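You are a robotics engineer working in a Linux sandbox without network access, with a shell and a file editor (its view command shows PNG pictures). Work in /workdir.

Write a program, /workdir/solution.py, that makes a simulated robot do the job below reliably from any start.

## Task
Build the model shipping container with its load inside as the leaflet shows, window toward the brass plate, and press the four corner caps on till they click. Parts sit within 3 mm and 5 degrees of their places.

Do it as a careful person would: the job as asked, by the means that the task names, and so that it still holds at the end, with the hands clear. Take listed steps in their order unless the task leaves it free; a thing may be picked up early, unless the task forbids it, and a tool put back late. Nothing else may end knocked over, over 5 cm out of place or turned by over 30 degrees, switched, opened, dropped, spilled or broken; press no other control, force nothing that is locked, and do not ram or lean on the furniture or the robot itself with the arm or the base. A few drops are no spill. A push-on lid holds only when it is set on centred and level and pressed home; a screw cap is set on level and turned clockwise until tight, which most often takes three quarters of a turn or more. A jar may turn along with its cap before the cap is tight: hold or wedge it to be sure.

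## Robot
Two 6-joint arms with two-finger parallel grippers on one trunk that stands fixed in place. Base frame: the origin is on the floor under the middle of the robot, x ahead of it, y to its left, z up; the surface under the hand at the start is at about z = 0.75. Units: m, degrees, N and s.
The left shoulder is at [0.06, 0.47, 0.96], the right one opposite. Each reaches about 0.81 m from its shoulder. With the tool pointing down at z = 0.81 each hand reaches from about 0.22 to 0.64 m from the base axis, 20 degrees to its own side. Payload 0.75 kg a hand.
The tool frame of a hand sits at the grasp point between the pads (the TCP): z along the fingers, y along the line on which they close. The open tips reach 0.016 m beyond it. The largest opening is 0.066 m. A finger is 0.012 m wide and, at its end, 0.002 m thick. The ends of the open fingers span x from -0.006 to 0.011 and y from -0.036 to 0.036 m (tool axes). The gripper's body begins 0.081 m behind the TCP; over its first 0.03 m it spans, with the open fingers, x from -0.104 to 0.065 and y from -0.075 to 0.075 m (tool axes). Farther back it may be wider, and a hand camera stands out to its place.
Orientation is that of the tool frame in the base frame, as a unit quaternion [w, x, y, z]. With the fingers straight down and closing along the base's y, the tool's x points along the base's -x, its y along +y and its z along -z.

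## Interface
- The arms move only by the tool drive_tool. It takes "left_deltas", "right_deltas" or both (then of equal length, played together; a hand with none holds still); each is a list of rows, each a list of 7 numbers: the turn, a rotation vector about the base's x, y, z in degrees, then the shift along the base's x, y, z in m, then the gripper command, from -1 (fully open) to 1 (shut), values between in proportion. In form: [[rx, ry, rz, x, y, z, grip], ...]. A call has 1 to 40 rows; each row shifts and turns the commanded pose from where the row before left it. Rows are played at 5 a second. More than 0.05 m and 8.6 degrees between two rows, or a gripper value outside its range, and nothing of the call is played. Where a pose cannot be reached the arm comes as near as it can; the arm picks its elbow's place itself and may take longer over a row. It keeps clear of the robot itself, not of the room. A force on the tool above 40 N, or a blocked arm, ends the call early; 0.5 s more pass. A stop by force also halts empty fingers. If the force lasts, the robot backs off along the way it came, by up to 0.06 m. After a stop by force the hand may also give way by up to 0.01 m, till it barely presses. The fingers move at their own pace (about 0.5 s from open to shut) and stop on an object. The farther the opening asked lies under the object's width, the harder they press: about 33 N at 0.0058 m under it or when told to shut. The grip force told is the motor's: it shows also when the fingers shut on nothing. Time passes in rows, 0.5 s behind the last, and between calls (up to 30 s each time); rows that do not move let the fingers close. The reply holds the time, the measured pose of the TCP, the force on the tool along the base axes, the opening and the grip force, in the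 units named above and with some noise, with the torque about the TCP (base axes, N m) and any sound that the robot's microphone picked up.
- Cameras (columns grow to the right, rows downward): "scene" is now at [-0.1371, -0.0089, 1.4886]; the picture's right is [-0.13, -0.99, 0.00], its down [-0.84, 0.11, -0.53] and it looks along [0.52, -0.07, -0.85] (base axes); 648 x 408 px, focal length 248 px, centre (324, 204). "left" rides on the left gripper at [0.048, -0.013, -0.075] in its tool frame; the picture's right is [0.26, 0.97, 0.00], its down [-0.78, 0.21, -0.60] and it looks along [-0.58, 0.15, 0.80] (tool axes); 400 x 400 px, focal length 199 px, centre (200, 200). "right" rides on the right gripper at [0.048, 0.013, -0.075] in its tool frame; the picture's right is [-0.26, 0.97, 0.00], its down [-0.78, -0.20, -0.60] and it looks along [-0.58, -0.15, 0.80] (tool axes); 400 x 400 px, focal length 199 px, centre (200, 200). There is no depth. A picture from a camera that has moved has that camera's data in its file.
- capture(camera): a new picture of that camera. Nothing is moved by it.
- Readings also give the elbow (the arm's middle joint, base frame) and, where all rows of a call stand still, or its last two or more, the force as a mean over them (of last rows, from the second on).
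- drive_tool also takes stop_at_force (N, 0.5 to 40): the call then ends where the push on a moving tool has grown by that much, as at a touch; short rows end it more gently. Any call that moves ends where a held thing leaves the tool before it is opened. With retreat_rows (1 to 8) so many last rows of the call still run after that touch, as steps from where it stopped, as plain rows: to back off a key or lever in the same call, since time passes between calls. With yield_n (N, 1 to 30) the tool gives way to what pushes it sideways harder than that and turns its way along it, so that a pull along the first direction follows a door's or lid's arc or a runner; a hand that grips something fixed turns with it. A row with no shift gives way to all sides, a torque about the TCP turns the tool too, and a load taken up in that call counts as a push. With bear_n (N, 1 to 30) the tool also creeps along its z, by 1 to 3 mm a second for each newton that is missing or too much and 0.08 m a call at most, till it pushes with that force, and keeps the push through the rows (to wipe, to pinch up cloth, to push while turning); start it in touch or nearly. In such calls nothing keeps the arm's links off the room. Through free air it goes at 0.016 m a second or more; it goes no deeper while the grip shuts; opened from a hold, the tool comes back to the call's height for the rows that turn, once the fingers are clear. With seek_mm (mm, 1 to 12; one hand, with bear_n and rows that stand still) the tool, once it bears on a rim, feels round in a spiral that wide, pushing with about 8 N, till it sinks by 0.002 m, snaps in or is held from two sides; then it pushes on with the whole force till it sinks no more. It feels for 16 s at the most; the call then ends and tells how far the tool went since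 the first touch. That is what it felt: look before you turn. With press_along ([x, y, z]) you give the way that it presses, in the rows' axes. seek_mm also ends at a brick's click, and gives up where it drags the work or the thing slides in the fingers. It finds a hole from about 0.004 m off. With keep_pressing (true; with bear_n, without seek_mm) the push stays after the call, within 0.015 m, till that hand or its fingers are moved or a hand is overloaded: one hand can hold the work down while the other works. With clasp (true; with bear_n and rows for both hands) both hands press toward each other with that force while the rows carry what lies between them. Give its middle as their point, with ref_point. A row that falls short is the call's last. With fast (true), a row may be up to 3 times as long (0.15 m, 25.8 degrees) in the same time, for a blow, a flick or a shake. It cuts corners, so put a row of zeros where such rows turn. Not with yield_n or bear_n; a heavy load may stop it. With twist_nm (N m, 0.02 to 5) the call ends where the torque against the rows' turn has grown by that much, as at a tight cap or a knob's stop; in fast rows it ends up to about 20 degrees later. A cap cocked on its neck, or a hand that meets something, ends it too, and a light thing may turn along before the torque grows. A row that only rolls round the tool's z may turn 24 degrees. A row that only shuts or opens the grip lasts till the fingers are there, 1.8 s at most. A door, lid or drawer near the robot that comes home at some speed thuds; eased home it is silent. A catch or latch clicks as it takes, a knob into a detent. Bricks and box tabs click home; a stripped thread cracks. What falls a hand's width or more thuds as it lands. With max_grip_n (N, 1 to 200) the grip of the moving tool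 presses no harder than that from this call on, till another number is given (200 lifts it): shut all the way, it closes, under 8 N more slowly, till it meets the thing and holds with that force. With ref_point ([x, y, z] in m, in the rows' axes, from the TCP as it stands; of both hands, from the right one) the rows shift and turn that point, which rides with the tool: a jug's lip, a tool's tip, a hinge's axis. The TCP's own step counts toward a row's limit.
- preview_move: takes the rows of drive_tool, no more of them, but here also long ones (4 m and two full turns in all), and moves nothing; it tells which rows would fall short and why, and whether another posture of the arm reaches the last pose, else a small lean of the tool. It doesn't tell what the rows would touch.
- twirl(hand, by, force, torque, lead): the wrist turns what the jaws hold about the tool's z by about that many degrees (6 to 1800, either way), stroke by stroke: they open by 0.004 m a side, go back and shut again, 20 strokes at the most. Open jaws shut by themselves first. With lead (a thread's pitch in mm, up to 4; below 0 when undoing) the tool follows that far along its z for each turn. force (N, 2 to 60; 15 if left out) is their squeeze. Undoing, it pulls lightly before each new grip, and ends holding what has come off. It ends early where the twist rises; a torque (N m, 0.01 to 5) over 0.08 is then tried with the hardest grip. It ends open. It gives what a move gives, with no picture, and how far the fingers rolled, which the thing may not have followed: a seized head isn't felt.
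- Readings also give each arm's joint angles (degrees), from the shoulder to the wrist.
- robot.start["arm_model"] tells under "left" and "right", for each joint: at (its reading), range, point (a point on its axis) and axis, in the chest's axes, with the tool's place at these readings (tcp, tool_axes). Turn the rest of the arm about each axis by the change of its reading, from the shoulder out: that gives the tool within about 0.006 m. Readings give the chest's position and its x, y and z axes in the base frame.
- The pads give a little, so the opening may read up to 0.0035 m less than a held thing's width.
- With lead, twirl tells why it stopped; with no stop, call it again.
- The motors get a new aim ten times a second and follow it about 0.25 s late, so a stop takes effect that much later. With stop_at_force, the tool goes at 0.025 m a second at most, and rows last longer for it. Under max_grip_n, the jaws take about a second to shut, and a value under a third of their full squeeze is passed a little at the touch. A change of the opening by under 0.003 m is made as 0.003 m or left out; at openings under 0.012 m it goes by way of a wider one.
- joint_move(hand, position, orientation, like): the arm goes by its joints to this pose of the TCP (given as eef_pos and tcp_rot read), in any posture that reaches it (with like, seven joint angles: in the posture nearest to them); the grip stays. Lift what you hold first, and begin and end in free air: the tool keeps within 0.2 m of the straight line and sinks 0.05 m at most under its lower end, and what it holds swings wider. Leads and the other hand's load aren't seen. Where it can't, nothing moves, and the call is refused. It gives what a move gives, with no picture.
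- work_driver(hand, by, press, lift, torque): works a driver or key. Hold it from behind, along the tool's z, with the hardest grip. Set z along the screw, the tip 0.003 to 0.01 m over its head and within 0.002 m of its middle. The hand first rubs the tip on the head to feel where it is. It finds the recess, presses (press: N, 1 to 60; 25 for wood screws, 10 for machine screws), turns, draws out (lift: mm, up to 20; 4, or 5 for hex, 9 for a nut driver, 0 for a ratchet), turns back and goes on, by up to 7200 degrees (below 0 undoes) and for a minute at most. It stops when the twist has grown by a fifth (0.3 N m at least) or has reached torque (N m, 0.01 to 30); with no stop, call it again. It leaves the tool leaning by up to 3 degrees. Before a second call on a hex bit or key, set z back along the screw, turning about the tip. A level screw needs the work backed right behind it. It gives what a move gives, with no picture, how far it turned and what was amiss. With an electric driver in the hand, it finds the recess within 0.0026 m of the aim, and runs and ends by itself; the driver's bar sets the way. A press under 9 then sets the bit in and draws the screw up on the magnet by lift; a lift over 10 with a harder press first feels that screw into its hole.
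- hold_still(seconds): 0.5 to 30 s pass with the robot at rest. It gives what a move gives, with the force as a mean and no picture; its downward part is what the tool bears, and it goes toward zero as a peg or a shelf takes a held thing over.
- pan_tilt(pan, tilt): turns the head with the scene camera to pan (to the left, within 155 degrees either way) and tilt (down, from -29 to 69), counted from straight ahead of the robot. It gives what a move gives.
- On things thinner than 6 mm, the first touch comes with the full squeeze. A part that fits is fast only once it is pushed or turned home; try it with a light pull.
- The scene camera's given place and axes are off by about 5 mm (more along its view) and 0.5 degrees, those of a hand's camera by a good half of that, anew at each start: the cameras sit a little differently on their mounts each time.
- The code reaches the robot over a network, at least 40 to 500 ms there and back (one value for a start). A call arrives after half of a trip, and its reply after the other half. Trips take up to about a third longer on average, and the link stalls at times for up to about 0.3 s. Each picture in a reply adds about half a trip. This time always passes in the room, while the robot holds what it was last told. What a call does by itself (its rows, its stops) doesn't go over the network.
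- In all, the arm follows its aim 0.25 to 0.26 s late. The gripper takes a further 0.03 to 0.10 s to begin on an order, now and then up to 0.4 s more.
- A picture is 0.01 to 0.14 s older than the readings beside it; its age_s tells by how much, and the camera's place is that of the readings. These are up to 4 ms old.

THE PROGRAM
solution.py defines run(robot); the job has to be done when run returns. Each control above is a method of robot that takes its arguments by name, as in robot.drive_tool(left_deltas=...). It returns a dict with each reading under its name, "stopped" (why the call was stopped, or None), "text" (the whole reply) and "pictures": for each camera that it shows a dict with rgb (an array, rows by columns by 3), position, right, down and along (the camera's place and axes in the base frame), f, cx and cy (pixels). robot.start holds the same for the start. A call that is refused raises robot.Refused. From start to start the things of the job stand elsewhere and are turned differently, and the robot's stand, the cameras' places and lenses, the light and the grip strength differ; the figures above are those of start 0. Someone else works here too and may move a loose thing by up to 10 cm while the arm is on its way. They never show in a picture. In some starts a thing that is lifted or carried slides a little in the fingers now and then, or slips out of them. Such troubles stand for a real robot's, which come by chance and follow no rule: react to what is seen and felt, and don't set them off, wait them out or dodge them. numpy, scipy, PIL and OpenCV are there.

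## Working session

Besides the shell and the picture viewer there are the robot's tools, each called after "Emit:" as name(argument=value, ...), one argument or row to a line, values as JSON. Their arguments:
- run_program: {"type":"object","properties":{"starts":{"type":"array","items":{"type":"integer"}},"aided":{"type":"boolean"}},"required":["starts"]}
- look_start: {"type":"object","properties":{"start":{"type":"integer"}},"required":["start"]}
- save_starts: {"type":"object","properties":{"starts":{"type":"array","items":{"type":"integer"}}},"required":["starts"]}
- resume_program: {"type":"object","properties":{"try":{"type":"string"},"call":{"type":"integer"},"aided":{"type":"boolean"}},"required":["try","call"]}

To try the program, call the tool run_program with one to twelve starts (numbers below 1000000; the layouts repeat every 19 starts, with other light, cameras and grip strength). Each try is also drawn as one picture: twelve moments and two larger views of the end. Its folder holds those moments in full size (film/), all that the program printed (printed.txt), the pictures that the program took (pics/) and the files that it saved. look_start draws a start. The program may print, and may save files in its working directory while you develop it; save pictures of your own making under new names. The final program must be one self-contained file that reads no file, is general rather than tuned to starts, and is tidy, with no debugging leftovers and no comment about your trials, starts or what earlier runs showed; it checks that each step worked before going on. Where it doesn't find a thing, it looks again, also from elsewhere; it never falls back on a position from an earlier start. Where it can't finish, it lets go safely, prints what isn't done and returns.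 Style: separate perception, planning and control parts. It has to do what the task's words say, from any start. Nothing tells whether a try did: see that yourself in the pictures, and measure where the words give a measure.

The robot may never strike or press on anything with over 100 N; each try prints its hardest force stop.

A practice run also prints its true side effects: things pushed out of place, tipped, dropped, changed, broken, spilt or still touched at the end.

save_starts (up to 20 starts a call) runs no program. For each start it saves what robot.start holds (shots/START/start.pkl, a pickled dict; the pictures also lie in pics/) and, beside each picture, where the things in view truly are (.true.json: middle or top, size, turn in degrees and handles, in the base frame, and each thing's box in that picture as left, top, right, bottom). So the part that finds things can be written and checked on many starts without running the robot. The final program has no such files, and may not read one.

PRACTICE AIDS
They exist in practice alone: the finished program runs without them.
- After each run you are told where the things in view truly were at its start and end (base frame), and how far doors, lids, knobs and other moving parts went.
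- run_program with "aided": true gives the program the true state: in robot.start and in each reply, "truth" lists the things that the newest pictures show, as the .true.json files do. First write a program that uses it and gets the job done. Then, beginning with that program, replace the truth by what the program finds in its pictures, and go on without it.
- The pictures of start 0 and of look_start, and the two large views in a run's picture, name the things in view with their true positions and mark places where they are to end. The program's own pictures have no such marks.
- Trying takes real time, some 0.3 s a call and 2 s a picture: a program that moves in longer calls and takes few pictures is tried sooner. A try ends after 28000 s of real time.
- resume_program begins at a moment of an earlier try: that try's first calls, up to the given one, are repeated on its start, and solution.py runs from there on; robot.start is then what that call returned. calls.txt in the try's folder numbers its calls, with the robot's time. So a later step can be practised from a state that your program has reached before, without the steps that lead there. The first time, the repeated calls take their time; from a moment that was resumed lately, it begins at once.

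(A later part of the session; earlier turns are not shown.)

```bash
cd /workdir && cat src/78*.py src/80*.py
```

```text
# ======================================================================================
# Planning: the leaflet, and where the plinth has to stand for it
# ======================================================================================

class Seat(Station):
    """A station on the plinth for one part, in millimetres and degrees.

    guides: the seats whose parts make the recess or the slots for it.
    """

    def __init__(self, plinth, kind, x, y, z, depth, play=(0.9, 0.9), yaw=0, guides=()):
        super().__init__(flat_pose(x * MM, y * MM, z * MM, yaw * DEG), kind.turns, depth * MM, np.array(play) * MM)
        self.plinth, self.kind, self.guides, self.part = plinth, kind, guides, None

    @property
    def place(self):
        """Where the part has to go, given where its guides have come to stand."""
        place = self.local
        if len(self.guides) == 1:
            below = self.guides[0].part.local
            place = flat_pose(*below[:2, 3], place[2, 3], yaw_of(below))
        elif self.guides:
            first, second = (apply(guide.part.local, Z * POST.height + 7 * MM * np.round(
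                unit((self.local - guide.local)[:3, 3]) * 0.7)) for guide in self.guides)
            along = (second - first) * np.sign((second - first) @ place[:3, 0])
            place = flat_pose(*(first + second)[:2] / 2, place[2, 3], np.arctan2(along[1], along[0]))
        return self.plinth.pose @ place

    def takes(self, part):
        """Whether the part sits here, well within what the task allows."""
        error = twist_between(self.plinth.pose @ self.local, part.pose)
        turned = norm(error[:3] if self.kind.folds else error[:2])
        rise = apply(inverse(self.plinth.pose @ self.local) @ part.pose, part.shape.corners) - part.shape.corners
        note("seat", self.kind.name, error / spread(1, 1, 1, 1), rise[:, 2].max() / MM)
        return turned < 4.2 * DEG and norm(error[3:]) < 2.7 * MM and rise[:, 2].max() < 2.7 * MM


def leaflet(plinth):
    """The steps of the leaflet. The plinth's x runs toward the door, and its -y toward the brass plate."""
    seat = functools.partial(Seat, plinth)
    pallets = [seat(PALLET, x, 0, 17.7, 5) for x in (-64, 0, 64)]
    load = [seat(kind, x, 0, 28.7, 5, guides=[pallet])
            for kind, x, pallet in zip((BIN, MARBLE, DRUM), (-64, 0, 64), pallets)]
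    posts = [seat(POST, x, y, 22.7, 99) for x, y in RODS]

    def wall(kind, first, second):
        x, y = np.mean([RODS[first], RODS[second]], 0)
        return seat(kind, x, y, 22.7, 85, (1.1, 0.7), 90 if x else 0, [posts[first], posts[second]])

    return [pallets, load, [seat(BIN, -64, 0, 57.7, 4, guides=load[:1])], posts,
            [wall(SHORT_WALL, 0, 1), wall(LONG_WALL, 1, 3)], [wall(WINDOW, 0, 2), wall(DOOR, 2, 3)],
            [seat(ROOF, 0, 0, 107.7, 14)], [seat(CAP, x, y, 111.7, 10) for x, y in RODS]]


def state_of(plinth):
    return np.array([[*plinth.pose[:2, 3], yaw_of(plinth.pose)]])


def effort(side, seat, states):
    """Roughly what it costs that arm to reach over the seat, for each (x, y, yaw) of the plinth."""
    count, leans = seat.kind.folds or 8, np.arange(0, 43, 7) * DEG
    turns = np.exp(1j * (states[:, 2:] + yaw_of(seat.local) + np.arange(count) * 2 * np.pi / count))
    shoulder = Chain(side).shoulder
    spots = (states[:, :2] - shoulder[:2]) @ (1, 1j) + np.exp(1j * states[:, 2]) * (seat.local[:2, 3] @ (1, 1j))
    flat = np.abs(spots[:, None, None] + 0.21 * turns[..., None] * np.sin(leans)).min(1)
    height = TABLE + seat.local[2, 3] + seat.lift + seat.kind.grip_height + 0.21 * np.cos(leans) - shoulder[2]
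    stretch = np.maximum(np.hypot(flat, height) - 0.565, 0) / 0.025
    return np.minimum((0.5 * (leans / (25 * DEG)) ** 2 + 1.2 * stretch ** 2 + 9 * (stretch > 1.1)).min(1), 12)


def side_of(thing):
    return 1 if thing.middle[1] > -0.03 else -1


def pair_up(parts, seats):
    """Which of the parts of one kind should go to which seat, so that each arm has least to stretch."""
    costs = [[effort(side_of(part), seat, state_of(seat.plinth))[0] for seat in seats] for part in parts]
    return [(parts[row], seats[column]) for row, column in zip(*linear_sum_assignment(costs))]


def next_aim(kind, play, misses):
    """The twist from a station's mouth that is likeliest to fit, given those that did not."""
    if not misses:
        return np.zeros(6)
    half = kind.shape.high[:2] * bool(kind.folds)
    guesses = RANDOM.standard_t(3, (1500, 6)) * (0, 0, 0.25 * MM / max(half[0], 25 * MM), 0.6 * MM, 0.6 * MM, 0)

    def fit(aims):
        gaps = np.abs(aims[:, None] - guesses)
        return (gaps[..., 3:5] + gaps[..., 2:3] * half[::-1] < play).all(-1)

    aims = guesses[:300] * (1, 1, 0.5, 1, 1, 1)
    return aims[(fit(aims) @ np.prod(1 - 0.85 * fit(np.array(misses)), 0)).argmax()]


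class Slider:
    """Plans pulls on the rods that bring the plinth to where both arms can work on it."""

    GYRATION = 0.15
    CELL = 4 * MM
    CORNER = np.array([0.1, -0.5])

    def __init__(self, belief, plinth, seats):
        self.belief, self.plinth = belief, plinth
        self.seats = [seat for seat in seats if not seat.part]
        self.loose = [thing for thing in belief.things if thing.parent is None and thing is not plinth]
        cells = np.mgrid[:175, :250].reshape(2, -1).T * self.CELL + self.CORNER
        points = np.c_[cells, np.full(len(cells), TABLE + 8 * MM)]
        room = belief.table_room(points) + 16 * MM
        for body in self.loose + belief.fixtures:
            room = np.minimum(room, body.solid.distance(apply(inverse(body.pose), points)))
        self.room = room.reshape(175, 250)
        rim = PLINTH.shape.marks[PLINTH.shape.marks[:, 0, 2] < MM, 0]
        self.outline = rim[np.r_[::8, np.argsort(-norm(rim, 1))[:8]], :2] @ (1, 1j)

    def clearance(self, states):
        points = (states[:, :2] - self.CORNER) @ (1, 1j) + np.exp(1j * states[:, 2]) * self.outline[:, None]
        cells = np.int32(np.array([points.real, points.imag]) / self.CELL + 0.5)
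        return self.room[cells[0].clip(0, 174), cells[1].clip(0, 249)].min(0)

    def cost(self, states):
        """The effort of all that is left to build, each part being set by the arm on whose side it lies."""
        total = 0
        for kind in PARTS:
            seats = [seat for seat in self.seats if seat.kind is kind]
            if seats:
                left, right = (np.array([effort(side, seat, states) for seat in seats]) for side in (1, -1))
                relay = 12 if kind in WALLS else Planner.RELAY
                left, right = np.minimum(left, right + relay), np.minimum(right, left + relay)
                count = sum(side_of(thing) > 0 for thing in self.loose if thing.kind is kind)
                total = total + right.sum(0) + np.sort(left - right, 0)[:count].sum(0)
        return total

    @classmethod
    def dragged(cls, states, rods, shifts):
        """The states after short pulls on a rod; rods and shifts are complex numbers."""
        arms = np.exp(1j * states[:, 2]) * rods
        yaws = states[:, 2] + (arms.conj() * shifts).imag / (cls.GYRATION ** 2 + np.abs(arms) ** 2)
        middles = states[:, :2] @ (1, 1j) + arms + shifts - np.exp(1j * yaws) * rods
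        return np.c_[middles.real, middles.imag, yaws]

    def plan(self):
        """First pulls (rod, shift) of the best ways found, the best first; none if the plinth stands well."""
        states = state_of(self.plinth)
        pulls = np.array([(complex(x, y) * MM, length * np.exp(1j * angle)) for x, y in RODS
                          for angle in np.arange(16) * np.pi / 8 for length in (0.025, 0.05, 0.08, 0.12)])
        bar, least = self.cost(states)[0], min(self.clearance(states)[0] - MM, 9 * MM)
        spent, firsts, found = np.zeros(1), None, []
        for _ in range(4):
            before, pull = np.divmod(np.arange(len(states) * len(pulls)), len(pulls))
            states, (rods, shifts) = states[before], pulls[pull].T
            start = states[:, :2] @ (1, 1j) + np.exp(1j * states[:, 2]) * rods
            good = np.any([np.maximum(np.abs(start - shoulder), np.abs(start + shifts - shoulder)) < 0.62
                           for shoulder in (0.06 + 0.47j, 0.06 - 0.47j)], 0)
            for _ in range(6):
                states = self.dragged(states, rods, shifts / 6)
                good[good] = self.clearance(states[good]) > least
            spent = spent[before] + 0.8 + 6 * np.abs(shifts)
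            firsts = pull if firsts is None else firsts[before]
            order = np.flatnonzero(good)[np.argsort(spent[good], kind="stable")]
            order = order[np.unique(np.round(states[order] / (0.012, 0.015, 5 * DEG)), axis=0, return_index=True)[1]]
            if not len(order):
                break
            totals = self.cost(states[order]) + spent[order]
            found += [(total, first) for total, first in zip(totals, firsts[order]) if total < bar - 0.3]
            kept = order[np.argsort(totals)[:40]]
            states, spent, firsts = states[kept], spent[kept], firsts[kept]
        note("slide", bar, sorted(found)[:1])
        return [pulls[first] for first in dict.fromkeys(first for _, first in sorted(found))][:10]

    def course(self, rod, shift):
        """The poses of a rod's foot during a pull on it."""
        states, count = [state_of(self.plinth)], int(abs(shift) / (4 * MM))
        for _ in range(count):
            states.append(self.dragged(states[-1], rod, shift / count))
        return [flat_pose(x, y, self.plinth.pose[2, 3], yaw) @ pose((rod.real, rod.imag, 0))
                for x, y, yaw in np.vstack(states)]

    def choose(self, planner):
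        """The touch, the rod and its course for the best pull that a hand can make, or None."""
        grips = [Grip(pose(Z * ROD.grip_height), ROD.width, lean * DEG, 0) for lean in range(-35, 36, 7)]
        for rod, shift in self.plan():
            course, options = self.course(rod, shift), []
            for hand, turn_about in itertools.product(self.belief.hands.values(), ROD.turns):
                first, touches = planner.rate(hand, grips, Station(course[0], turn_about[None], 70 * MM), [])
                costs = first + [grip.cost for grip in grips]
                for place in course[len(course) // 2], course[-1]:
                    station = Station(place, turn_about[None], 70 * MM)
                    costs = costs + planner.rate(hand, grips, station, [self.plinth])[0] / 2
                options += zip(costs, touches)
            cost, touch = min(options, key=lambda option: option[0])
            if np.isfinite(cost):
                return touch, rod, course
        return None


# ======================================================================================
# Control: the link to the robot, and moving one arm
# ======================================================================================

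class Link:
    """Calls the robot and hands its readings on to the belief."""

    def __init__(self, robot, belief):
        self.robot, self.belief, self.clicks = robot, belief, 0
        self.lenses, self.offsets = dict(robot.start["pictures"]), {name: [] for name in SIDES}
        self.read(robot.start)

    def call(self, control, **arguments):
        try:
            reply = getattr(self.robot, control)(**arguments)
        except self.robot.Refused as refusal:
            raise Trouble(f"{control} was refused ({refusal})") from None
        self.clicks += any(sound in reply["text"] for sound in ("click", "snap"))
        if "left_eef_pos" in reply:
            self.read(reply)
        return reply

    def read(self, reply):
        for name, hand in self.belief.hands.items():
            matrix = Rotation.from_quat(np.roll(reply[f"{name}_tcp_rot"], -1)).as_matrix()
            joints = np.delete(reply[f"{name}_joint angles"], 2) * DEG
            joints = hand.parent.chain.fit(joints, pose(reply[f"{name}_eef_pos"], matrix))
            self.belief.read(hand, joints, reply[f"{name}_gripper_width"])

    def capture(self, name):
        """A picture. A hand camera's place tells whether the arm has crept since its last reading."""
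        data = self.lenses[name] = self.call("capture", camera=name)["pictures"][name]
        if name in SIDES:
            hand, tool = self.belief.hands[name], camera_pose(data) @ inverse(CAMERA_MOUNT[name])
            read = hand.parent.chain.tool(hand.parent.joints)
            self.offsets[name].append(np.r_[twist_between(tool, read)[:3], (read - tool)[:3, 3]])
            offset = np.median(self.offsets[name], 0)
            tool = shifted(tool @ turn(offset[:3]), offset[3:])
            self.belief.read(hand, hand.parent.chain.solve(tool), hand.opening)
        return data


def eased(rows):
    """Shares of a way that takes so many rows at full speed, with a gentle start and end."""
    count = np.arange(int(np.ceil(rows)) + 2) + 0.5
    speeds = np.minimum(np.minimum(count, count[::-1]) / 2, 1)
    return np.cumsum(speeds) / speeds.sum()


class Arm:
    """Moves one arm. A joint stays off its command by a lag that depends on which way it turns.

    LAGS holds these for both ways, and SAGS what gravity adds to them for each metre of lever.
    """

    LAGS = np.array([[-0.15, -0.27, 0.03, -0.14, -0.13, -0.18], [0.12, 0, 0.73, 0.2, 0.3, 0.13]]) * DEG
    SAGS = np.array([[0, 1.36, 0, 2.9, 1.3, 0], [0, 4.1, 0, 2.9, 1.3, 0]]) * DEG
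    SCATTER = np.array([0.08, 0.14, 0.17, 0.11, 0.15, 0.13]) * DEG
    STIFFNESS = np.array([58, 260, 240, 80, 90, 9])
    CHOICES = np.array(list(itertools.product((0, 1), repeat=6))[1:])

    def __init__(self, link, space, hand):
        self.link, self.space, self.hand, self.chain = link, space, hand, hand.parent.chain
        self.learnt, self.aim, self.sent, self.grip = np.zeros((2, 6)), None, None, -1.0
        self.home = self.chain.solve(pose((0.36, 0.5 * self.chain.side, 1.05), DOWN))

    @property
    def joints(self):
        return self.hand.parent.joints

    def band(self, joints):
        """The command under which the joints rest at these angles, and by how much it can vary."""
        tool, points, axes = self.chain.forward(joints)
        levers = np.cross(np.repeat([points[3], tool[:3, 3]], 3, 0) - points, axes)[:, 2]
        forward, backward = self.LAGS + self.SAGS * levers + self.learnt
        return joints - (backward + forward) / 2, (backward - forward) / 2

    def jump(self, joints):
        """Goes by the robot's own joint move, after which the command is known exactly."""
        self.aim = self.band(joints)[0]
        self.sent = self.chain.tool(self.aim)
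        self.link.call("joint_move", hand=self.hand.name, position=self.sent[:3, 3].tolist(),
                       orientation=np.roll(Rotation.from_matrix(self.sent[:3, :3]).as_quat(), 1).tolist(),
                       like=np.insert(self.aim / DEG, 2, 0).tolist())

    def rows_to(self, start, end):
        """Rows are taken in rounded numbers, so each makes up for what the last one left."""
        tool = self.chain.tool(end)
        turned, shift = (rot_vector(tool @ inverse(self.sent)) / DEG).round(2), (tool - self.sent)[:3, 3].round(4)
        if norm(turned) < 8.4 and norm(shift) < 0.049:
            self.sent = pose(self.sent[:3, 3] + shift, rot(turned * DEG) @ self.sent[:3, :3])
            return [np.r_[turned, shift, self.grip].tolist()]
        return self.rows_to(start, (start + end) / 2) + self.rows_to((start + end) / 2, end)

    def command(self, aims, **options):
        """Plays commanded joint angles, one to a row."""
        rows = [row for start, end in zip([self.aim, *aims], aims) for row in self.rows_to(start, end)]
        self.aim = aims[-1]
        for first in range(0, len(rows), 40):
            options[f"{self.hand.name}_deltas"] = rows[first:first + 40]
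            stop = self.link.call("drive_tool", **options)["stopped"]
            if stop:
                with contextlib.suppress(Trouble):
                    self.jump(self.joints)
                raise Trouble(f"the {self.hand.name} arm was stopped ({stop})")

    def bend(self, force):
        """How far the commands must lead the joints for the tool to exert that force."""
        return force @ self.chain.jacobian(self.joints)[3:] / self.STIFFNESS

    def follow(self, path, force=None, relax=True):
        """Takes the joints along a path. Give a force (or zeros) wherever the tool may touch something."""
        steps = np.diff([self.joints, *path], axis=0)
        ways = np.clip(steps / (0.004 * DEG), -1, 1) * (np.abs(steps).sum(0) > 0.02 * DEG)
        rests, halves = np.swapaxes([self.band(joints) for joints in (self.joints, *path)], 0, 1)
        leads = ways * halves[1:] + (0 if force is None else self.bend(force))
        aims = rests[1:] + leads
        self.command([rests[0] + 0.7 * leads[0], *aims, aims[-1], aims[-1]] + [rests[-1]] * relax)
        if force is None:
            way = ways[-1] * (np.abs(steps[-3:].sum(0)) > 0.08 * DEG)
            error = np.clip(self.joints - path[-1], -0.4 * DEG, 0.4 * DEG)
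            self.learnt = 0.97 * self.learnt + (0.12 * np.abs(way) + 0.06 * np.array([way, -way])) * error

    def relax(self):
        self.command([self.band(self.joints)[0]] * 2)

    def travel(self, goal):
        """Goes to these joint angles, around whatever is in the way."""
        path = [self.joints]
        for stop in self.space.route(self.hand, goal):
            tools = [self.chain.tool(joints) for joints in np.linspace(path[-1], stop, 5)]
            twists = np.array([twist_between(first, second) for first, second in zip(tools, tools[1:])])
            rows = 4 * max(norm(twists[:, :3], 1).max() / (7.5 * DEG), norm(twists[:, 3:], 1).max() / (40 * MM))
            if rows > 0.02:
                path += list(path[-1] + eased(rows)[:, None] * (stop - path[-1]))
        if len(path) > 1:
            self.follow(np.array(path[1:]))

    def park(self):
        if norm(self.joints - self.home) > 8 * DEG:
            self.travel(self.home)

    def line(self, tool, stride):
        start = self.hand.pose
        twist = twist_between(start, tool)
        shares = eased(max(norm(twist[3:]) / stride, norm(twist[:3]) / (4 * DEG)))
        path = self.hand.joints_for(np.array([nudge(start, twist * share) for share in shares]))
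        if not np.isfinite(strain(path, 6 * DEG)).all():
            raise Trouble(f"the {self.hand.name} arm does not reach")
        return path

    def straight(self, tool, stride=12 * MM, force=None):
        self.follow(self.line(tool, stride), force)

    def trim(self, goal, local, tolerances, force=None):
        """One small move of a frame that rides on the tool, by those joints whose scatter is worth it."""
        now = self.hand.pose @ local
        error = twist_between(now, goal) / tolerances
        rows = adjoint(inverse(shifted(now, -self.hand.pose[:3, 3]))) @ self.chain.jacobian(self.joints)
        rows = rows / tolerances[:, None] * self.CHOICES[:, None]
        across = rows.transpose(0, 2, 1)
        steps = np.linalg.solve(across @ rows + np.eye(6) / (3 * DEG) ** 2, (across @ error)[..., None])
        costs = ((error - (rows @ steps)[..., 0]) ** 2).sum(1) + ((rows * self.SCATTER) ** 2).sum((1, 2))
        self.follow(self.joints + steps[costs.argmin()].T, force)

    def settle(self, goal, local, tolerances, tries):
        """Brings a frame that rides on the tool within the tolerances of the goal, if so many moves do it."""
        for _ in range(tries):
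            error = np.abs(twist_between(self.hand.pose @ local, goal))
            if (error < tolerances).all():
                break
            if norm(error[3:]) > 5 * MM or norm(error[:3]) > 2.5 * DEG:
                self.straight(goal @ inverse(local), 8 * MM)
            else:
                self.trim(goal, local, tolerances)
        note("settled", _, twist_between(goal, self.hand.pose @ local) / spread(1, 1, 1, 1))

    def swung(self, joints, local, drop):
        """The joints after the shoulder alone, which adds no scatter sideways, has lowered a frame on the tool."""
        point = (self.hand.pose_at(joints) @ local)[:3, 3]
        rate = np.cross(self.chain.forward(joints)[2][1], point - self.chain.shoulder)[2]
        return joints - np.eye(6)[1] * drop / rate

    def swing(self, local, drop, force=None):
        self.follow(np.linspace(self.joints, self.swung(self.joints, local, drop), 4)[1:], force)

    def drag(self, tools):
        """Follows the tool poses against a drag, which it learns on the way."""
        force = 6 * unit((tools[-1] - tools[0])[:3, 3])
        for part in np.array_split(self.hand.joints_for(np.array(tools[1:] + tools[-1:] * 4)), len(tools) // 4 + 1):
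            self.follow(part, force, relax=False)
            rows = self.chain.jacobian(self.joints)[3:] / np.sqrt(self.STIFFNESS)
            behind = (self.chain.tool(part[-1]) - self.chain.tool(self.joints))[:3, 3]
            force = force + 0.6 * np.linalg.solve(rows @ rows.T, behind)
            note("drag", behind / MM, force)
            if norm(force) > 26:
                break
        self.relax()

    def open(self, width):
        if abs(self.hand.opening - width) > 1.5 * MM or self.grip == 1:
            self.grip = max(1 - 2 * float(width) / WIDEST, -1.0)
            self.command([self.aim] * 2)

    def shut(self, squeeze=200):
        self.grip = 1.0
        self.command([self.aim] * (3 if squeeze > 30 else 8), max_grip_n=squeeze)

    def holds(self, width):
        return self.grip == 1 and max(width - 4.5 * MM, width / 2) < self.hand.opening < width + 2 * MM
```

```bash
cd /workdir && cat src/85*.py src/90*.py
```

```text
# ======================================================================================
# Control: looking
# ======================================================================================

class Scout:
    """Moves the cameras to where they tell most, and keeps track of the things."""

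    PATCH = np.mgrid[-0.06:0.07:0.03, -0.06:0.07:0.03, 0:0.05:0.04].reshape(3, -1).T

    def __init__(self, link, space, arms):
        self.link, self.space, self.arms, self.belief = link, space, arms, space.belief
        self.sight = Sight(self.belief)
        self.finder, self.viewer, self.plinth, self.brass = Finder(self.sight), Viewer(space), None, 0
        self.head_angles = [(0, 55), (-12, 50), (12, 50)]

    def hand_for(self, point):
        return self.belief.hands["left" if point[1] > -0.03 else "right"]

    def snap(self, hand):
        return self.sight.picture(self.link.capture(hand.name), hand)

    def go_and_look(self, hand, target, points, distances, **wishes):
        """Takes a hand to the best place to see the points from."""
        sample = Picture(self.link.lenses[hand.name], hand.camera, hand)
        self.arms[hand].travel(self.viewer.choose(sample, target, points, distances, **wishes))

    def clear(self, hand):
        """Parks a hand, unless it holds something."""
        if not self.belief.held(hand):
            self.arms[hand].park()

    def view(self, hand, target, points, distances, **wishes):
        """A picture from the best place to see the points from, by the other hand if that one is not free."""
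        hand = self.belief.other(hand) if self.belief.held(hand) else hand
        self.clear(self.belief.other(hand))
        self.go_and_look(hand, target, points, distances, **wishes)
        return self.snap(hand)

    @contextlib.contextmanager
    def keeping_high(self):
        """Keeps the hands above the height of any part, for as long as one may be anywhere."""
        self.space.zones.append(UNSEEN)
        try:
            yield
        finally:
            self.space.zones.remove(UNSEEN)

    def overview(self):
        """A picture of the whole table, each from a slightly different angle."""
        for hand in self.arms:
            self.clear(hand)
        pan, tilt = self.head_angles.pop(0)
        self.head_angles.append((pan, tilt))
        self.link.call("pan_tilt", pan=pan, tilt=tilt)
        return self.sight.picture(self.link.capture("scene"))

    def model(self):
        return [thing for thing in self.belief.things if self.plinth in (thing, thing.parent)]

    def view_plinth(self, hand, **wishes):
        """A picture of the whole model, or None. If that is not about where it was, it is searched for."""
        before, points = self.plinth.pose, apply(self.plinth.pose, PLINTH.sketches[60][0][:, 0])
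        with self.keeping_high():
            picture = self.view(hand, apply(before, Z * 30 * MM), points, (0.19, 0.23), **wishes)
        for look, doubt in (None, 0.02), (None, 0.25), (lambda: picture, 1), (self.overview, 1):
            found = look and min(self.finder.plinth(look()) @ PLINTH.turns, key=lambda place: norm(place - before))
            saved = self.belief.save()
            if look:
                self.belief.put(self.plinth, None, found, spread(0.03, 0, 0, 0.3))
            self.belief.loosen(self.plinth, doubt * spread(0, 3, 10, 0))
            with self.sight.being_strict():
                fit, count = share_fitting(self.sight.observe(picture, self.model()).values())
            if fit > Sight.CLEAR and count > 150:
                self.brass += self.finder.brass_side(self.plinth, picture)
                return picture
            self.belief.restore(saved)
        return None

    def locate_plinth(self, hand):
        """Measures the model anew, and gives the picture."""
        for roll in 0, 60, -60, 0:
            with contextlib.suppress(Trouble):
                picture = self.view_plinth(hand, near=np.eye(6)[5] * roll * DEG if roll else None)
                if picture:
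                    return picture
            hand = self.belief.other(hand)
        raise Trouble("the plinth is not to be made out")

    def calibrate(self, hand):
        """Looks at the plinth with the wrist turned in several ways, which tells the errors of the arm."""
        pictures = []
        for forearm, roll in [(0, 0), (-35, -70), (35, -30), (35, 90), (-35, 40)] * 2:
            picture = self.view_plinth(hand, earlier=pictures, near=np.array([0, 0, 0, forearm, 0, roll]) * DEG)
            pictures += [picture] if picture else []
            if len(pictures) == 5:
                return pictures
        raise Trouble(f"the {hand.name} camera does not make out the plinth")

    def sweep(self, spots, earlier=()):
        """Pictures of the table around the spots, as far as they can be had."""
        pictures = []
        for spot in spots:
            with contextlib.suppress(Trouble), self.keeping_high():
                pictures.append(self.view(self.hand_for(spot), spot, spot + self.PATCH, (0.16, 0.2),
                                          earlier=[*earlier, *pictures]))
                self.sight.observe(pictures[-1])
        return pictures

    def survey(self):
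        """Finds the plinth, calibrates both arms on it, and finds the boards and the parts."""
        for arm in self.arms.values():
            arm.jump(arm.home)
        pictures = [self.overview()]
        self.plinth = self.belief.add(PLINTH, self.finder.plinth(pictures[0]), spread(0.03, 1.5, 8, 0.3))
        self.sight.observe(pictures[0])
        centre = self.plinth.middle
        self.space.zones.append(Fixture(LEAFLET, pose((centre[0] - 0.04, centre[1], TABLE))))
        for name, side in SIDES.items():
            pictures += self.calibrate(self.belief.hands[name])
            steps = np.array([(-7, -9), (7, -9), (7, 0), (7, 8), (-7, 8), (-7, 0)]) * (0.01, 0.01 * side)
            pictures += self.sweep(self.finder.wood_middle(pictures[0], centre, side) + np.c_[steps, [30 * MM] * 6])
        self.face_brass_plate()
        self.find_all(pictures, centre)

    def face_brass_plate(self):
        """Turns the plinth's frame so that the brass plate is on its -y side."""
        for hand, side in itertools.product(self.arms, (-1, 1)):
            if abs(self.brass) < 1.5:
                face = apply(self.plinth.pose, np.array([(x, 67 * side, 6) for x in range(-100, 101, 20)]) * MM)
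                with contextlib.suppress(Trouble), self.keeping_high():
                    picture = self.view(hand, face[5], face, (0.16, 0.2, 0.24), facing=[self.plinth.pose[:3, 1]])
                    self.track_plinth(picture)
                    self.brass += self.finder.brass_side(self.plinth, picture)
        note("brass", self.brass)
        if abs(self.brass) < 1.5:
            raise Trouble("the brass plate is nowhere to be seen")
        if self.brass > 0:
            self.belief.reframe(self.plinth, PLINTH.turns[1])

    def find_all(self, pictures, centre):
        area = Finder.AREA[::3]
        for side in SIDES.values():
            near = (np.abs(area[:, :2] - centre[:2] - (-0.04, 0.3 * side)) < (0.13, 0.14)).all(1)
            self.finder.find(pictures, BOARD, 1, area[near])
        self.finder.outline_table(pictures)
        for kind in PARTS:
            for thing in self.finder.find(pictures, kind, kind.count, self.finder.area()):
                thing.sure = self.convincing(thing) and tilt_of(thing.pose) < 8 * DEG
        for thing in [thing for thing in self.belief.things if thing.kind in PARTS and not self.convincing(thing)]:
            self.refind(thing)
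        for kind in PARTS:
            while len(self.belief.all(kind)) < kind.count and self.search(kind):
                pass
        walls = [thing for thing in self.belief.things if thing.kind in WALLS]
        self.belief.fixtures += [Fixture(wall.kind.rack, wall.pose) for wall in walls]

    @staticmethod
    def convincing(thing):
        return thing is not None and thing.worth > (1.25 if thing.kind in WALLS else 1.45)

    def haunts(self, kind, near):
        """Groups of spots to look at for a thing: near the point given, where its colour shows, and everywhere."""
        if near is not None:
            yield np.r_[near[:2], TABLE + 20 * MM] + np.array([(-4, 0, 0), (3, 5, 0), (3, -5, 0)]) * 0.01
        scene = self.overview()
        self.sight.observe(scene)
        yield from self.finder.hints(scene, kind, 3)[:, None] + np.array([(-2, 0, 0), (2, 0, 0)]) * 0.01
        spots = np.mgrid[0.3:0.62:0.14, -0.56:0.6:0.14, 0:1].reshape(3, -1).T + Z * (TABLE + 20 * MM)
        spots = spots[self.belief.table_room(spots) > -30 * MM]
        rows = [spots[spots[:, 1] == y] for y in np.unique(spots[:, 1])]
        yield from sorted(rows, key=lambda row: abs(row[0, 1] - (0 if near is None else near[1])))

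    def search(self, kind, near=None, doubtful=None):
        """Looks for one more thing of that kind. If none is convincing, the best of the doubtful ones is taken."""
        earlier = []
        for spots in self.haunts(kind, near):
            pictures = self.sweep(spots)
            found = self.finder.find(pictures + earlier, kind, 1, self.finder.area(spots, 0.14))
            thing, earlier = self.inspect(found[0]) if found else None, pictures
            if self.convincing(thing):
                return thing
            if thing:
                self.belief.remove(thing)
                doubtful = max(thing, doubtful or thing, key=lambda thing: thing.worth)
        if doubtful:
            return self.inspect(self.belief.add(kind, doubtful.pose, spread(2, 2, 1.5, 1.5)))
        return None

    def inspect(self, thing):
        """Finds a loose part anew from close by. Gives None if it is not about there."""
        kind, middle, pictures = thing.kind, thing.middle, []
        points, distances = apply(thing.pose, kind.sketches[60][0][:, 0]), np.array([0.07, 0.1]) + kind.shape.radius
        for facing in [thing.pose[:3, 2]], None, [X, Y]:
            with contextlib.suppress(Trouble):
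                pictures.append(self.view(self.hand_for(middle), middle, points, distances, earlier=pictures,
                                          facing=facing))
                self.sight.observe(pictures[-1], [other for other in self.belief.things if other is not thing])
        self.belief.remove(thing)
        for found in self.finder.find(pictures, kind, 1, self.finder.area(middle[None], 0.11), askew=True):
            found.sure = norm(found.middle - middle) < 50 * MM
            return found
        return None

    def refind(self, thing):
        """Finds a loose part anew: first from close by, and if it is not there, farther and farther around."""
        found = self.inspect(thing)
        if self.convincing(found):
            return found
        if found:
            self.belief.remove(found)
        return self.search(thing.kind, thing.middle, found)

    def confirm(self, thing, hand):
        """Measures a part that is about to be taken. False if it is not about where it was."""
        picture, tipped = self.snap(hand), tilt_of(thing.pose) > 4 * DEG or thing.kind in WALLS
        self.belief.loosen(thing, spread(2 * tipped, 3, 3, 1 * tipped), pose(thing.middle))
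        thing.sure = share_fitting([self.sight.observe(picture).get(thing)])[0] > Sight.GOOD
        if thing.sure and thing.parent is None:
            self.finder.settle(thing, [picture])
        return thing.sure

    def track_plinth(self, picture):
        """Absorbs a picture of the model, which may have been pushed a little, or moved. Gives the traces."""
        things, saved = [thing for thing in self.belief.things if not isinstance(thing.parent, Hand)], self.belief.save()
        for sigmas in spread(0, 0.1, 0.25, 0), spread(0, 2, 5, 0):
            self.belief.loosen(self.plinth, sigmas)
            traces = self.sight.observe(picture, things)
            fit, count = share_fitting(map(traces.get, self.model()))
            if (Sight.GOOD - fit) * count < 12:
                return traces
            self.belief.restore(saved)
        raise Moved("the model has been moved")

    def watch(self, thing, eyes):
        """Measures the model and a held part, which may have slid in the fingers, by the cameras of those hands."""
        pictures = [self.snap(hand) for hand in eyes]
        for picture in pictures:
            self.track_plinth(picture)
        self.sight.follow(thing, pictures, thing.parent.pose @ pose(PADS))

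    def post_lookout(self, thing):
        """Puts the free hand where it sees the lower corners of a held part. Gives the hands that see the part."""
        holder, marks = thing.parent, thing.shape.marks[:, 0]
        points, facing = apply(shifted(thing.pose, -8 * MM * Z), marks), None
        chosen = points[:, 2] < points[:, 2].min() + 10 * MM
        if thing.kind in WALLS + (ROOF,):
            chosen = (marks[:, 2] < 8 * MM) & (np.abs(marks[:, 0]) > thing.shape.high[0] - 15 * MM)
        else:
            facing = [holder.pose[:3, 1], 0.8 * np.cross(holder.pose[:3, 1], Z)]
        points = points[chosen][::chosen.sum() // 40 + 1] + (facing is not None) * 8 * MM * Z
        try:
            self.go_and_look(self.belief.other(holder), points.mean(0), points, (0.09, 0.13, 0.17, 0.22), facing=facing)
        except Trouble:
            return [holder]
        return [holder, self.belief.other(holder)]


# ======================================================================================
# Control: taking parts and setting them in
# ======================================================================================

class Fitter:
    """Carries out the moves that the planners chose, and checks each."""

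    HOVER = 2.5 * MM
    DIP = 4.5 * MM
    DIPS = 10
    NO_FORCE = np.zeros(3)
    CREEP = np.array([0.3 * DEG, 1 * DEG, 0.3 * DEG, 0.6 * MM, 0.2 * MM, 0.6 * MM])

    def __init__(self, scout, planner):
        self.scout, self.planner, self.origin = scout, planner, None
        self.link, self.belief, self.arms = scout.link, scout.belief, scout.arms

    def approach(self, touch, place, height, opening):
        """Brings the open hand that high above a grip."""
        arm, tool = self.arms[touch.hand], touch.tool(place)
        self.arms[self.belief.other(touch.hand)].park()
        arm.open(min(opening, touch.hand.opening + 1 * MM))
        arm.travel(touch.hand.joints_for(shifted(tool, way_up(tool) * height)))
        arm.open(opening)

    def grasp(self, touch, place, kind):
        """Goes down around what stands at that place and shuts the fingers on it."""
        arm, tool = self.arms[touch.hand], touch.tool(place)
        up = way_up(tool)
        arm.open(touch.opening)
        height = (touch.hand.pose - tool)[:3, 3] @ up
        arm.settle(shifted(tool, up * height), np.eye(4), spread(2, 2, 2, 4), 2)
        arm.straight(shifted(tool, up * 4 * MM))
        arm.settle(tool @ pose(PADS), pose(PADS), spread(1.2, 1.2, 1, 1.1), 3)
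        arm.shut()
        note("shut", touch.hand.opening / MM)
        if not arm.holds(kind):
            self.withdraw(touch.hand, touch.opening, height)
            raise Trouble(f"the fingers missed the {kind.name}")

    def withdraw(self, hand, opening, height):
        self.arms[hand].open(opening)
        self.arms[hand].straight(shifted(hand.pose, way_up(hand.pose) * height))

    def pull(self, touch, rod, course):
        """Slides the plinth by one of its rods."""
        hand, plinth, foot = touch.hand, self.scout.plinth, pose((rod.real, rod.imag, 0))
        self.approach(touch, course[0], touch.station.lift, touch.opening)
        self.scout.track_plinth(self.scout.snap(hand), None)
        self.grasp(touch, plinth.pose @ foot, ROD)
        start = hand.pose
        try:
            self.arms[hand].drag([touch.tool(place) @ inverse(touch.tool(course[0])) @ start for place in course])
        finally:
            shift = (hand.pose - start)[:3, 3] * (1, 1, 0)
            nearest = min(course, key=lambda place: norm((place - course[0])[:3, 3] - shift))
            place = pose(course[0][:3, 3] + shift, nearest[:3, :3])
            self.belief.put(plinth, None, place @ inverse(foot), spread(0.03, 0.1, 0.1, 0.3))
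            self.belief.loosen(plinth, spread(0, 7, 3, 0), place)
            self.withdraw(hand, touch.opening, touch.station.lift)

    def take(self, thing, touch, leave):
        """Picks a part up. False if it has moved so far that the grip has to be planned anew."""
        hand, before = touch.hand, thing.pose
        self.approach(touch, before, Planner.CLEAR, WIDEST if thing.kind in WALLS else touch.opening)
        if not self.scout.confirm(thing, hand):
            self.scout.refind(thing)
            return False
        change = twist_between(touch.tool(before), touch.tool(thing.pose))
        if norm(change[3:]) > 5 * MM or norm(change[:3]) > 7 * DEG:
            return False
        self.grasp(touch, thing.pose, thing.kind)
        self.attach(thing, touch, leave)
        self.origin = Station(thing.pose, thing.kind.turns, touch.station.depth)
        self.arms[hand].straight(shifted(hand.pose, Z * touch.station.lift), 8 * MM, self.NO_FORCE)
        return True

    def attach(self, thing, touch, leave):
        """The fingers have centred and squared the part. Its frame is turned to that of where it is to go."""
        hand, grip = touch.hand, pose(Z * thing.kind.grip_height)
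        held = inverse(hand.pose) @ thing.pose @ touch.turn @ grip
        held = pose(held[:3, 3] * (1, 0, 1), turn_onto(held[:3, 1], Y) @ held[:3, :3])
        self.belief.put(thing, hand, hand.pose @ held @ inverse(leave.turn @ grip), np.zeros(6))
        self.belief.loosen(thing, 1.5 * self.CREEP, hand.pose @ pose(PADS))

    def check_hold(self, thing):
        if not self.arms[thing.parent].holds(thing.kind):
            raise Trouble(f"the {thing.kind.name} has slipped out")

    @staticmethod
    def height(thing, station):
        return (thing.pose - station.place)[2, 3]

    def deliver(self, thing, touch):
        """Sets a held part down, at a second go if the model has been moved meanwhile."""
        try:
            self.set_down(thing, touch.station, touch.opening)
        except Moved:
            self.scout.locate_plinth(touch.hand)
            self.set_down(thing, touch.station, touch.opening)

    def set_down(self, thing, station, opening):
        """Carries a held part to a station, sets it in and lets go."""
        hand, arm = thing.parent, self.arms[thing.parent]
        self.check_hold(thing)
        arm.travel(hand.joints_for(shifted(station.place, Z * station.lift) @ inverse(thing.local)))
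        self.check_hold(thing)
        self.scout.watch(thing, hand)
        if not self.planner.suits(thing, station):
            raise Trouble(f"the {thing.kind.name} sits badly in the fingers")
        try:
            if station.depth:
                self.engage(thing, station)
                self.arms[self.belief.other(hand)].park()
            if thing.kind is CAP and station.depth:
                self.press(arm, station.place @ inverse(thing.local), (0, 6, 11, 16, 21))
            else:
                self.lower(thing, station)
        except Trouble:
            arm.straight(shifted(hand.pose, Z * (station.lift - self.height(thing, station))), 8 * MM, self.NO_FORCE)
            raise
        arm.open(opening)
        parent, height = station.plinth if isinstance(station, Seat) else None, self.height(thing, station)
        self.belief.put(thing, parent, shifted(thing.pose, -Z * height), spread(1.2, 1.5, 0.8, 0.8 + max(height / MM - 2, 0)))
        self.withdraw(hand, opening, Planner.CLEAR)

    def hover(self, thing, mouth):
        """The pose just above the mouth from which a swing of the shoulder brings the part into it."""
        hand = thing.parent
        above = np.clip((thing.pose - mouth)[2, 3], self.HOVER - 0.5 * MM, self.HOVER + 0.5 * MM)
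        joints = self.arms[hand].swung(hand.joints_for(mouth @ inverse(thing.local)), thing.local, -above)
        return hand.pose_at(joints) @ thing.local

    def engage(self, thing, station):
        """Brings a held part into the mouth of a station: line up, look, dip, and after a miss aim anew."""
        hand, arm, misses = thing.parent, self.arms[thing.parent], []
        half, eyes = thing.shape.high[:2], [hand]
        tolerances = np.r_[np.minimum(0.9 * MM / half[::-1], 1 * DEG), min(0.3 * station.play[1] / half[0], 1 * DEG),
                           0.45 * station.play, 1 * MM]

        def mouth():
            return shifted(station.place, Z * station.depth)

        for dip in range(self.DIPS):
            if dip == (0 if thing.kind in WALLS + (ROOF,) else 3) and self.scout.post_lookout(thing):
                eyes.append(self.belief.other(hand))
                self.scout.watch(thing, eyes[1])
            aim = next_aim(thing.kind, station.play, misses)
            for look in range(3):
                goal = self.hover(thing, nudge(mouth(), aim))
                if look and (np.abs(twist_between(thing.pose, goal)) < 1.3 * tolerances).all():
                    break
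                arm.settle(goal, thing.local, tolerances, 6)
                for eye in eyes if look < 2 else ():
                    self.scout.watch(thing, eye)
            self.check_hold(thing)
            if self.dips_in(thing, mouth()):
                return
            misses.append(twist_between(mouth(), thing.pose))
            note("miss", thing.kind.name, dip, aim / spread(1, 1, 1, 1))
            arm.swing(thing.local, misses[-1][5] - self.HOVER - 0.5 * MM)
            self.belief.loosen(thing, self.CREEP, hand.pose @ pose(PADS))
        raise Trouble(f"the {thing.kind.name} does not go in")

    def dips_in(self, thing, mouth):
        """Whether a held part sinks into the mouth below it, at a light push or else a firmer one."""
        for depth in self.DIP, 1.5 * self.DIP:
            self.arms[thing.parent].swing(thing.local, (thing.pose - mouth)[2, 3] + depth, self.NO_FORCE)
            note("dip", thing.kind.name, twist_between(mouth, thing.pose) / spread(1, 1, 1, 1))
            if (thing.pose - mouth)[2, 3] < -2.2 * MM:
                return True
        return False

    def lower(self, thing, station):
        """Goes down till the part rests, with more force where it binds. If it is well in, it may yet fall home."""
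        arm, force = self.arms[thing.parent], 0
        while force <= 12:
            before = self.height(thing, station)
            goal = before - 35 * MM if before > 40 * MM else -1.5 * MM
            arm.straight(shifted(station.place, Z * goal) @ inverse(thing.local), 6 * MM, -Z * force)
            note("lower", thing.kind.name, force, twist_between(station.place, thing.pose) / spread(1, 1, 1, 1))
            self.check_hold(thing)
            height = self.height(thing, station)
            if height < 1 * MM or (force and before - 0.4 * MM < height < 2.2 * MM):
                return
            if height > goal + (5 * MM if goal > 0 else 0):
                force += 4
        if height > max(3 * MM, station.depth / 2):
            raise Trouble(f"the {thing.kind.name} is stuck")

    def press(self, arm, tool, forces):
        """Pushes down toward a pose of the tool, harder and harder, till something clicks."""
        clicks = self.link.clicks
        for force in forces:
            below = max((arm.hand.pose - tool)[2, 3] - (2 if force else 8) * MM, -2 * MM)
            arm.straight(shifted(tool, Z * below), 4 * MM, -Z * force)
            note("press", force, twist_between(tool, arm.hand.pose) / spread(1, 1, 1, 1), self.link.clicks)
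            if self.link.clicks > clicks:
                return

    def press_home(self, cap, hand):
        """Pushes on a cap that stands on its rod with the tips of the shut fingers."""
        arm, matrix = self.arms[hand], hand.pose[:3, :3]
        tips = np.array([FINGER[0, 2 if matrix[2, 0] < 0 else 1], 0, FINGER[0, 0]]) * MM
        tool = pose(apply(cap.pose, Z * CAP.height) - matrix @ tips, matrix)
        arm.shut()
        arm.settle(shifted(tool, Z * 6 * MM), np.eye(4), spread(2, 2, 1, 2), 4)
        try:
            self.press(arm, tool, (0, 12, 20, 26, 32))
        finally:
            arm.straight(shifted(hand.pose, Z * Planner.CLEAR))

    def verify(self, thing, seat, hand):
        """Looks whether a part that was let go sits in its seat."""
        trace = self.scout.track_plinth(self.scout.snap(hand), None).get(thing)
        if trace is None or trace.fit < Sight.GOOD or not seat.takes(thing):
            self.belief.loosen(thing, spread(3, 3, 2, 2))
            points, pictures = apply(thing.pose, thing.kind.sketches[60][0][:, 0]), []
            for _ in range(2):
                pictures.append(self.scout.view(hand, thing.middle, points, (0.09, 0.13, 0.18), earlier=pictures))
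                self.scout.track_plinth(pictures[-1], None)
            if not seat.takes(thing):
                raise Trouble(f"the {thing.kind.name} does not sit right")
        seat.part = thing
        self.belief.pin(thing, pose(np.r_[thing.pose[:2, 3], seat.place[2, 3]], rot(Z * yaw_of(thing.pose))),
                        spread(0.3, 1000, 1000, 0.3), seat.plinth)

    def latch(self, cap, seat, hand, clicks):
        """Sees to it that a cap which was let go has clicked since there were so many clicks."""
        if self.link.clicks == clicks:
            self.scout.track_plinth(self.scout.snap(hand), None)
            self.press_home(cap, hand)
        if self.link.clicks == clicks:
            raise Trouble("the cap does not click")
        seat.part = cap
        self.belief.put(cap, seat.plinth, seat.place, spread(1, 1, 0.5, 0.5))

    def free_hands(self):
        """After trouble: puts down what a hand still holds, and looks for what it has lost."""
        for hand, arm in self.arms.items():
            thing = self.belief.held(hand)
            stations = [self.origin] + [station for station, _ in self.planner.stopovers(thing, True)] if thing else []
            for station in itertools.islice((station for station in stations if self.planner.suits(thing, station)), 3):
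                with contextlib.suppress(Trouble):
                    self.set_down(thing, station, thing.kind.width + 10 * MM)
                    break
            if thing and not arm.holds(thing.kind) and thing.parent is hand:
                self.belief.remove(thing)
                arm.open(30 * MM)
                self.scout.search(thing.kind, thing.middle)
```

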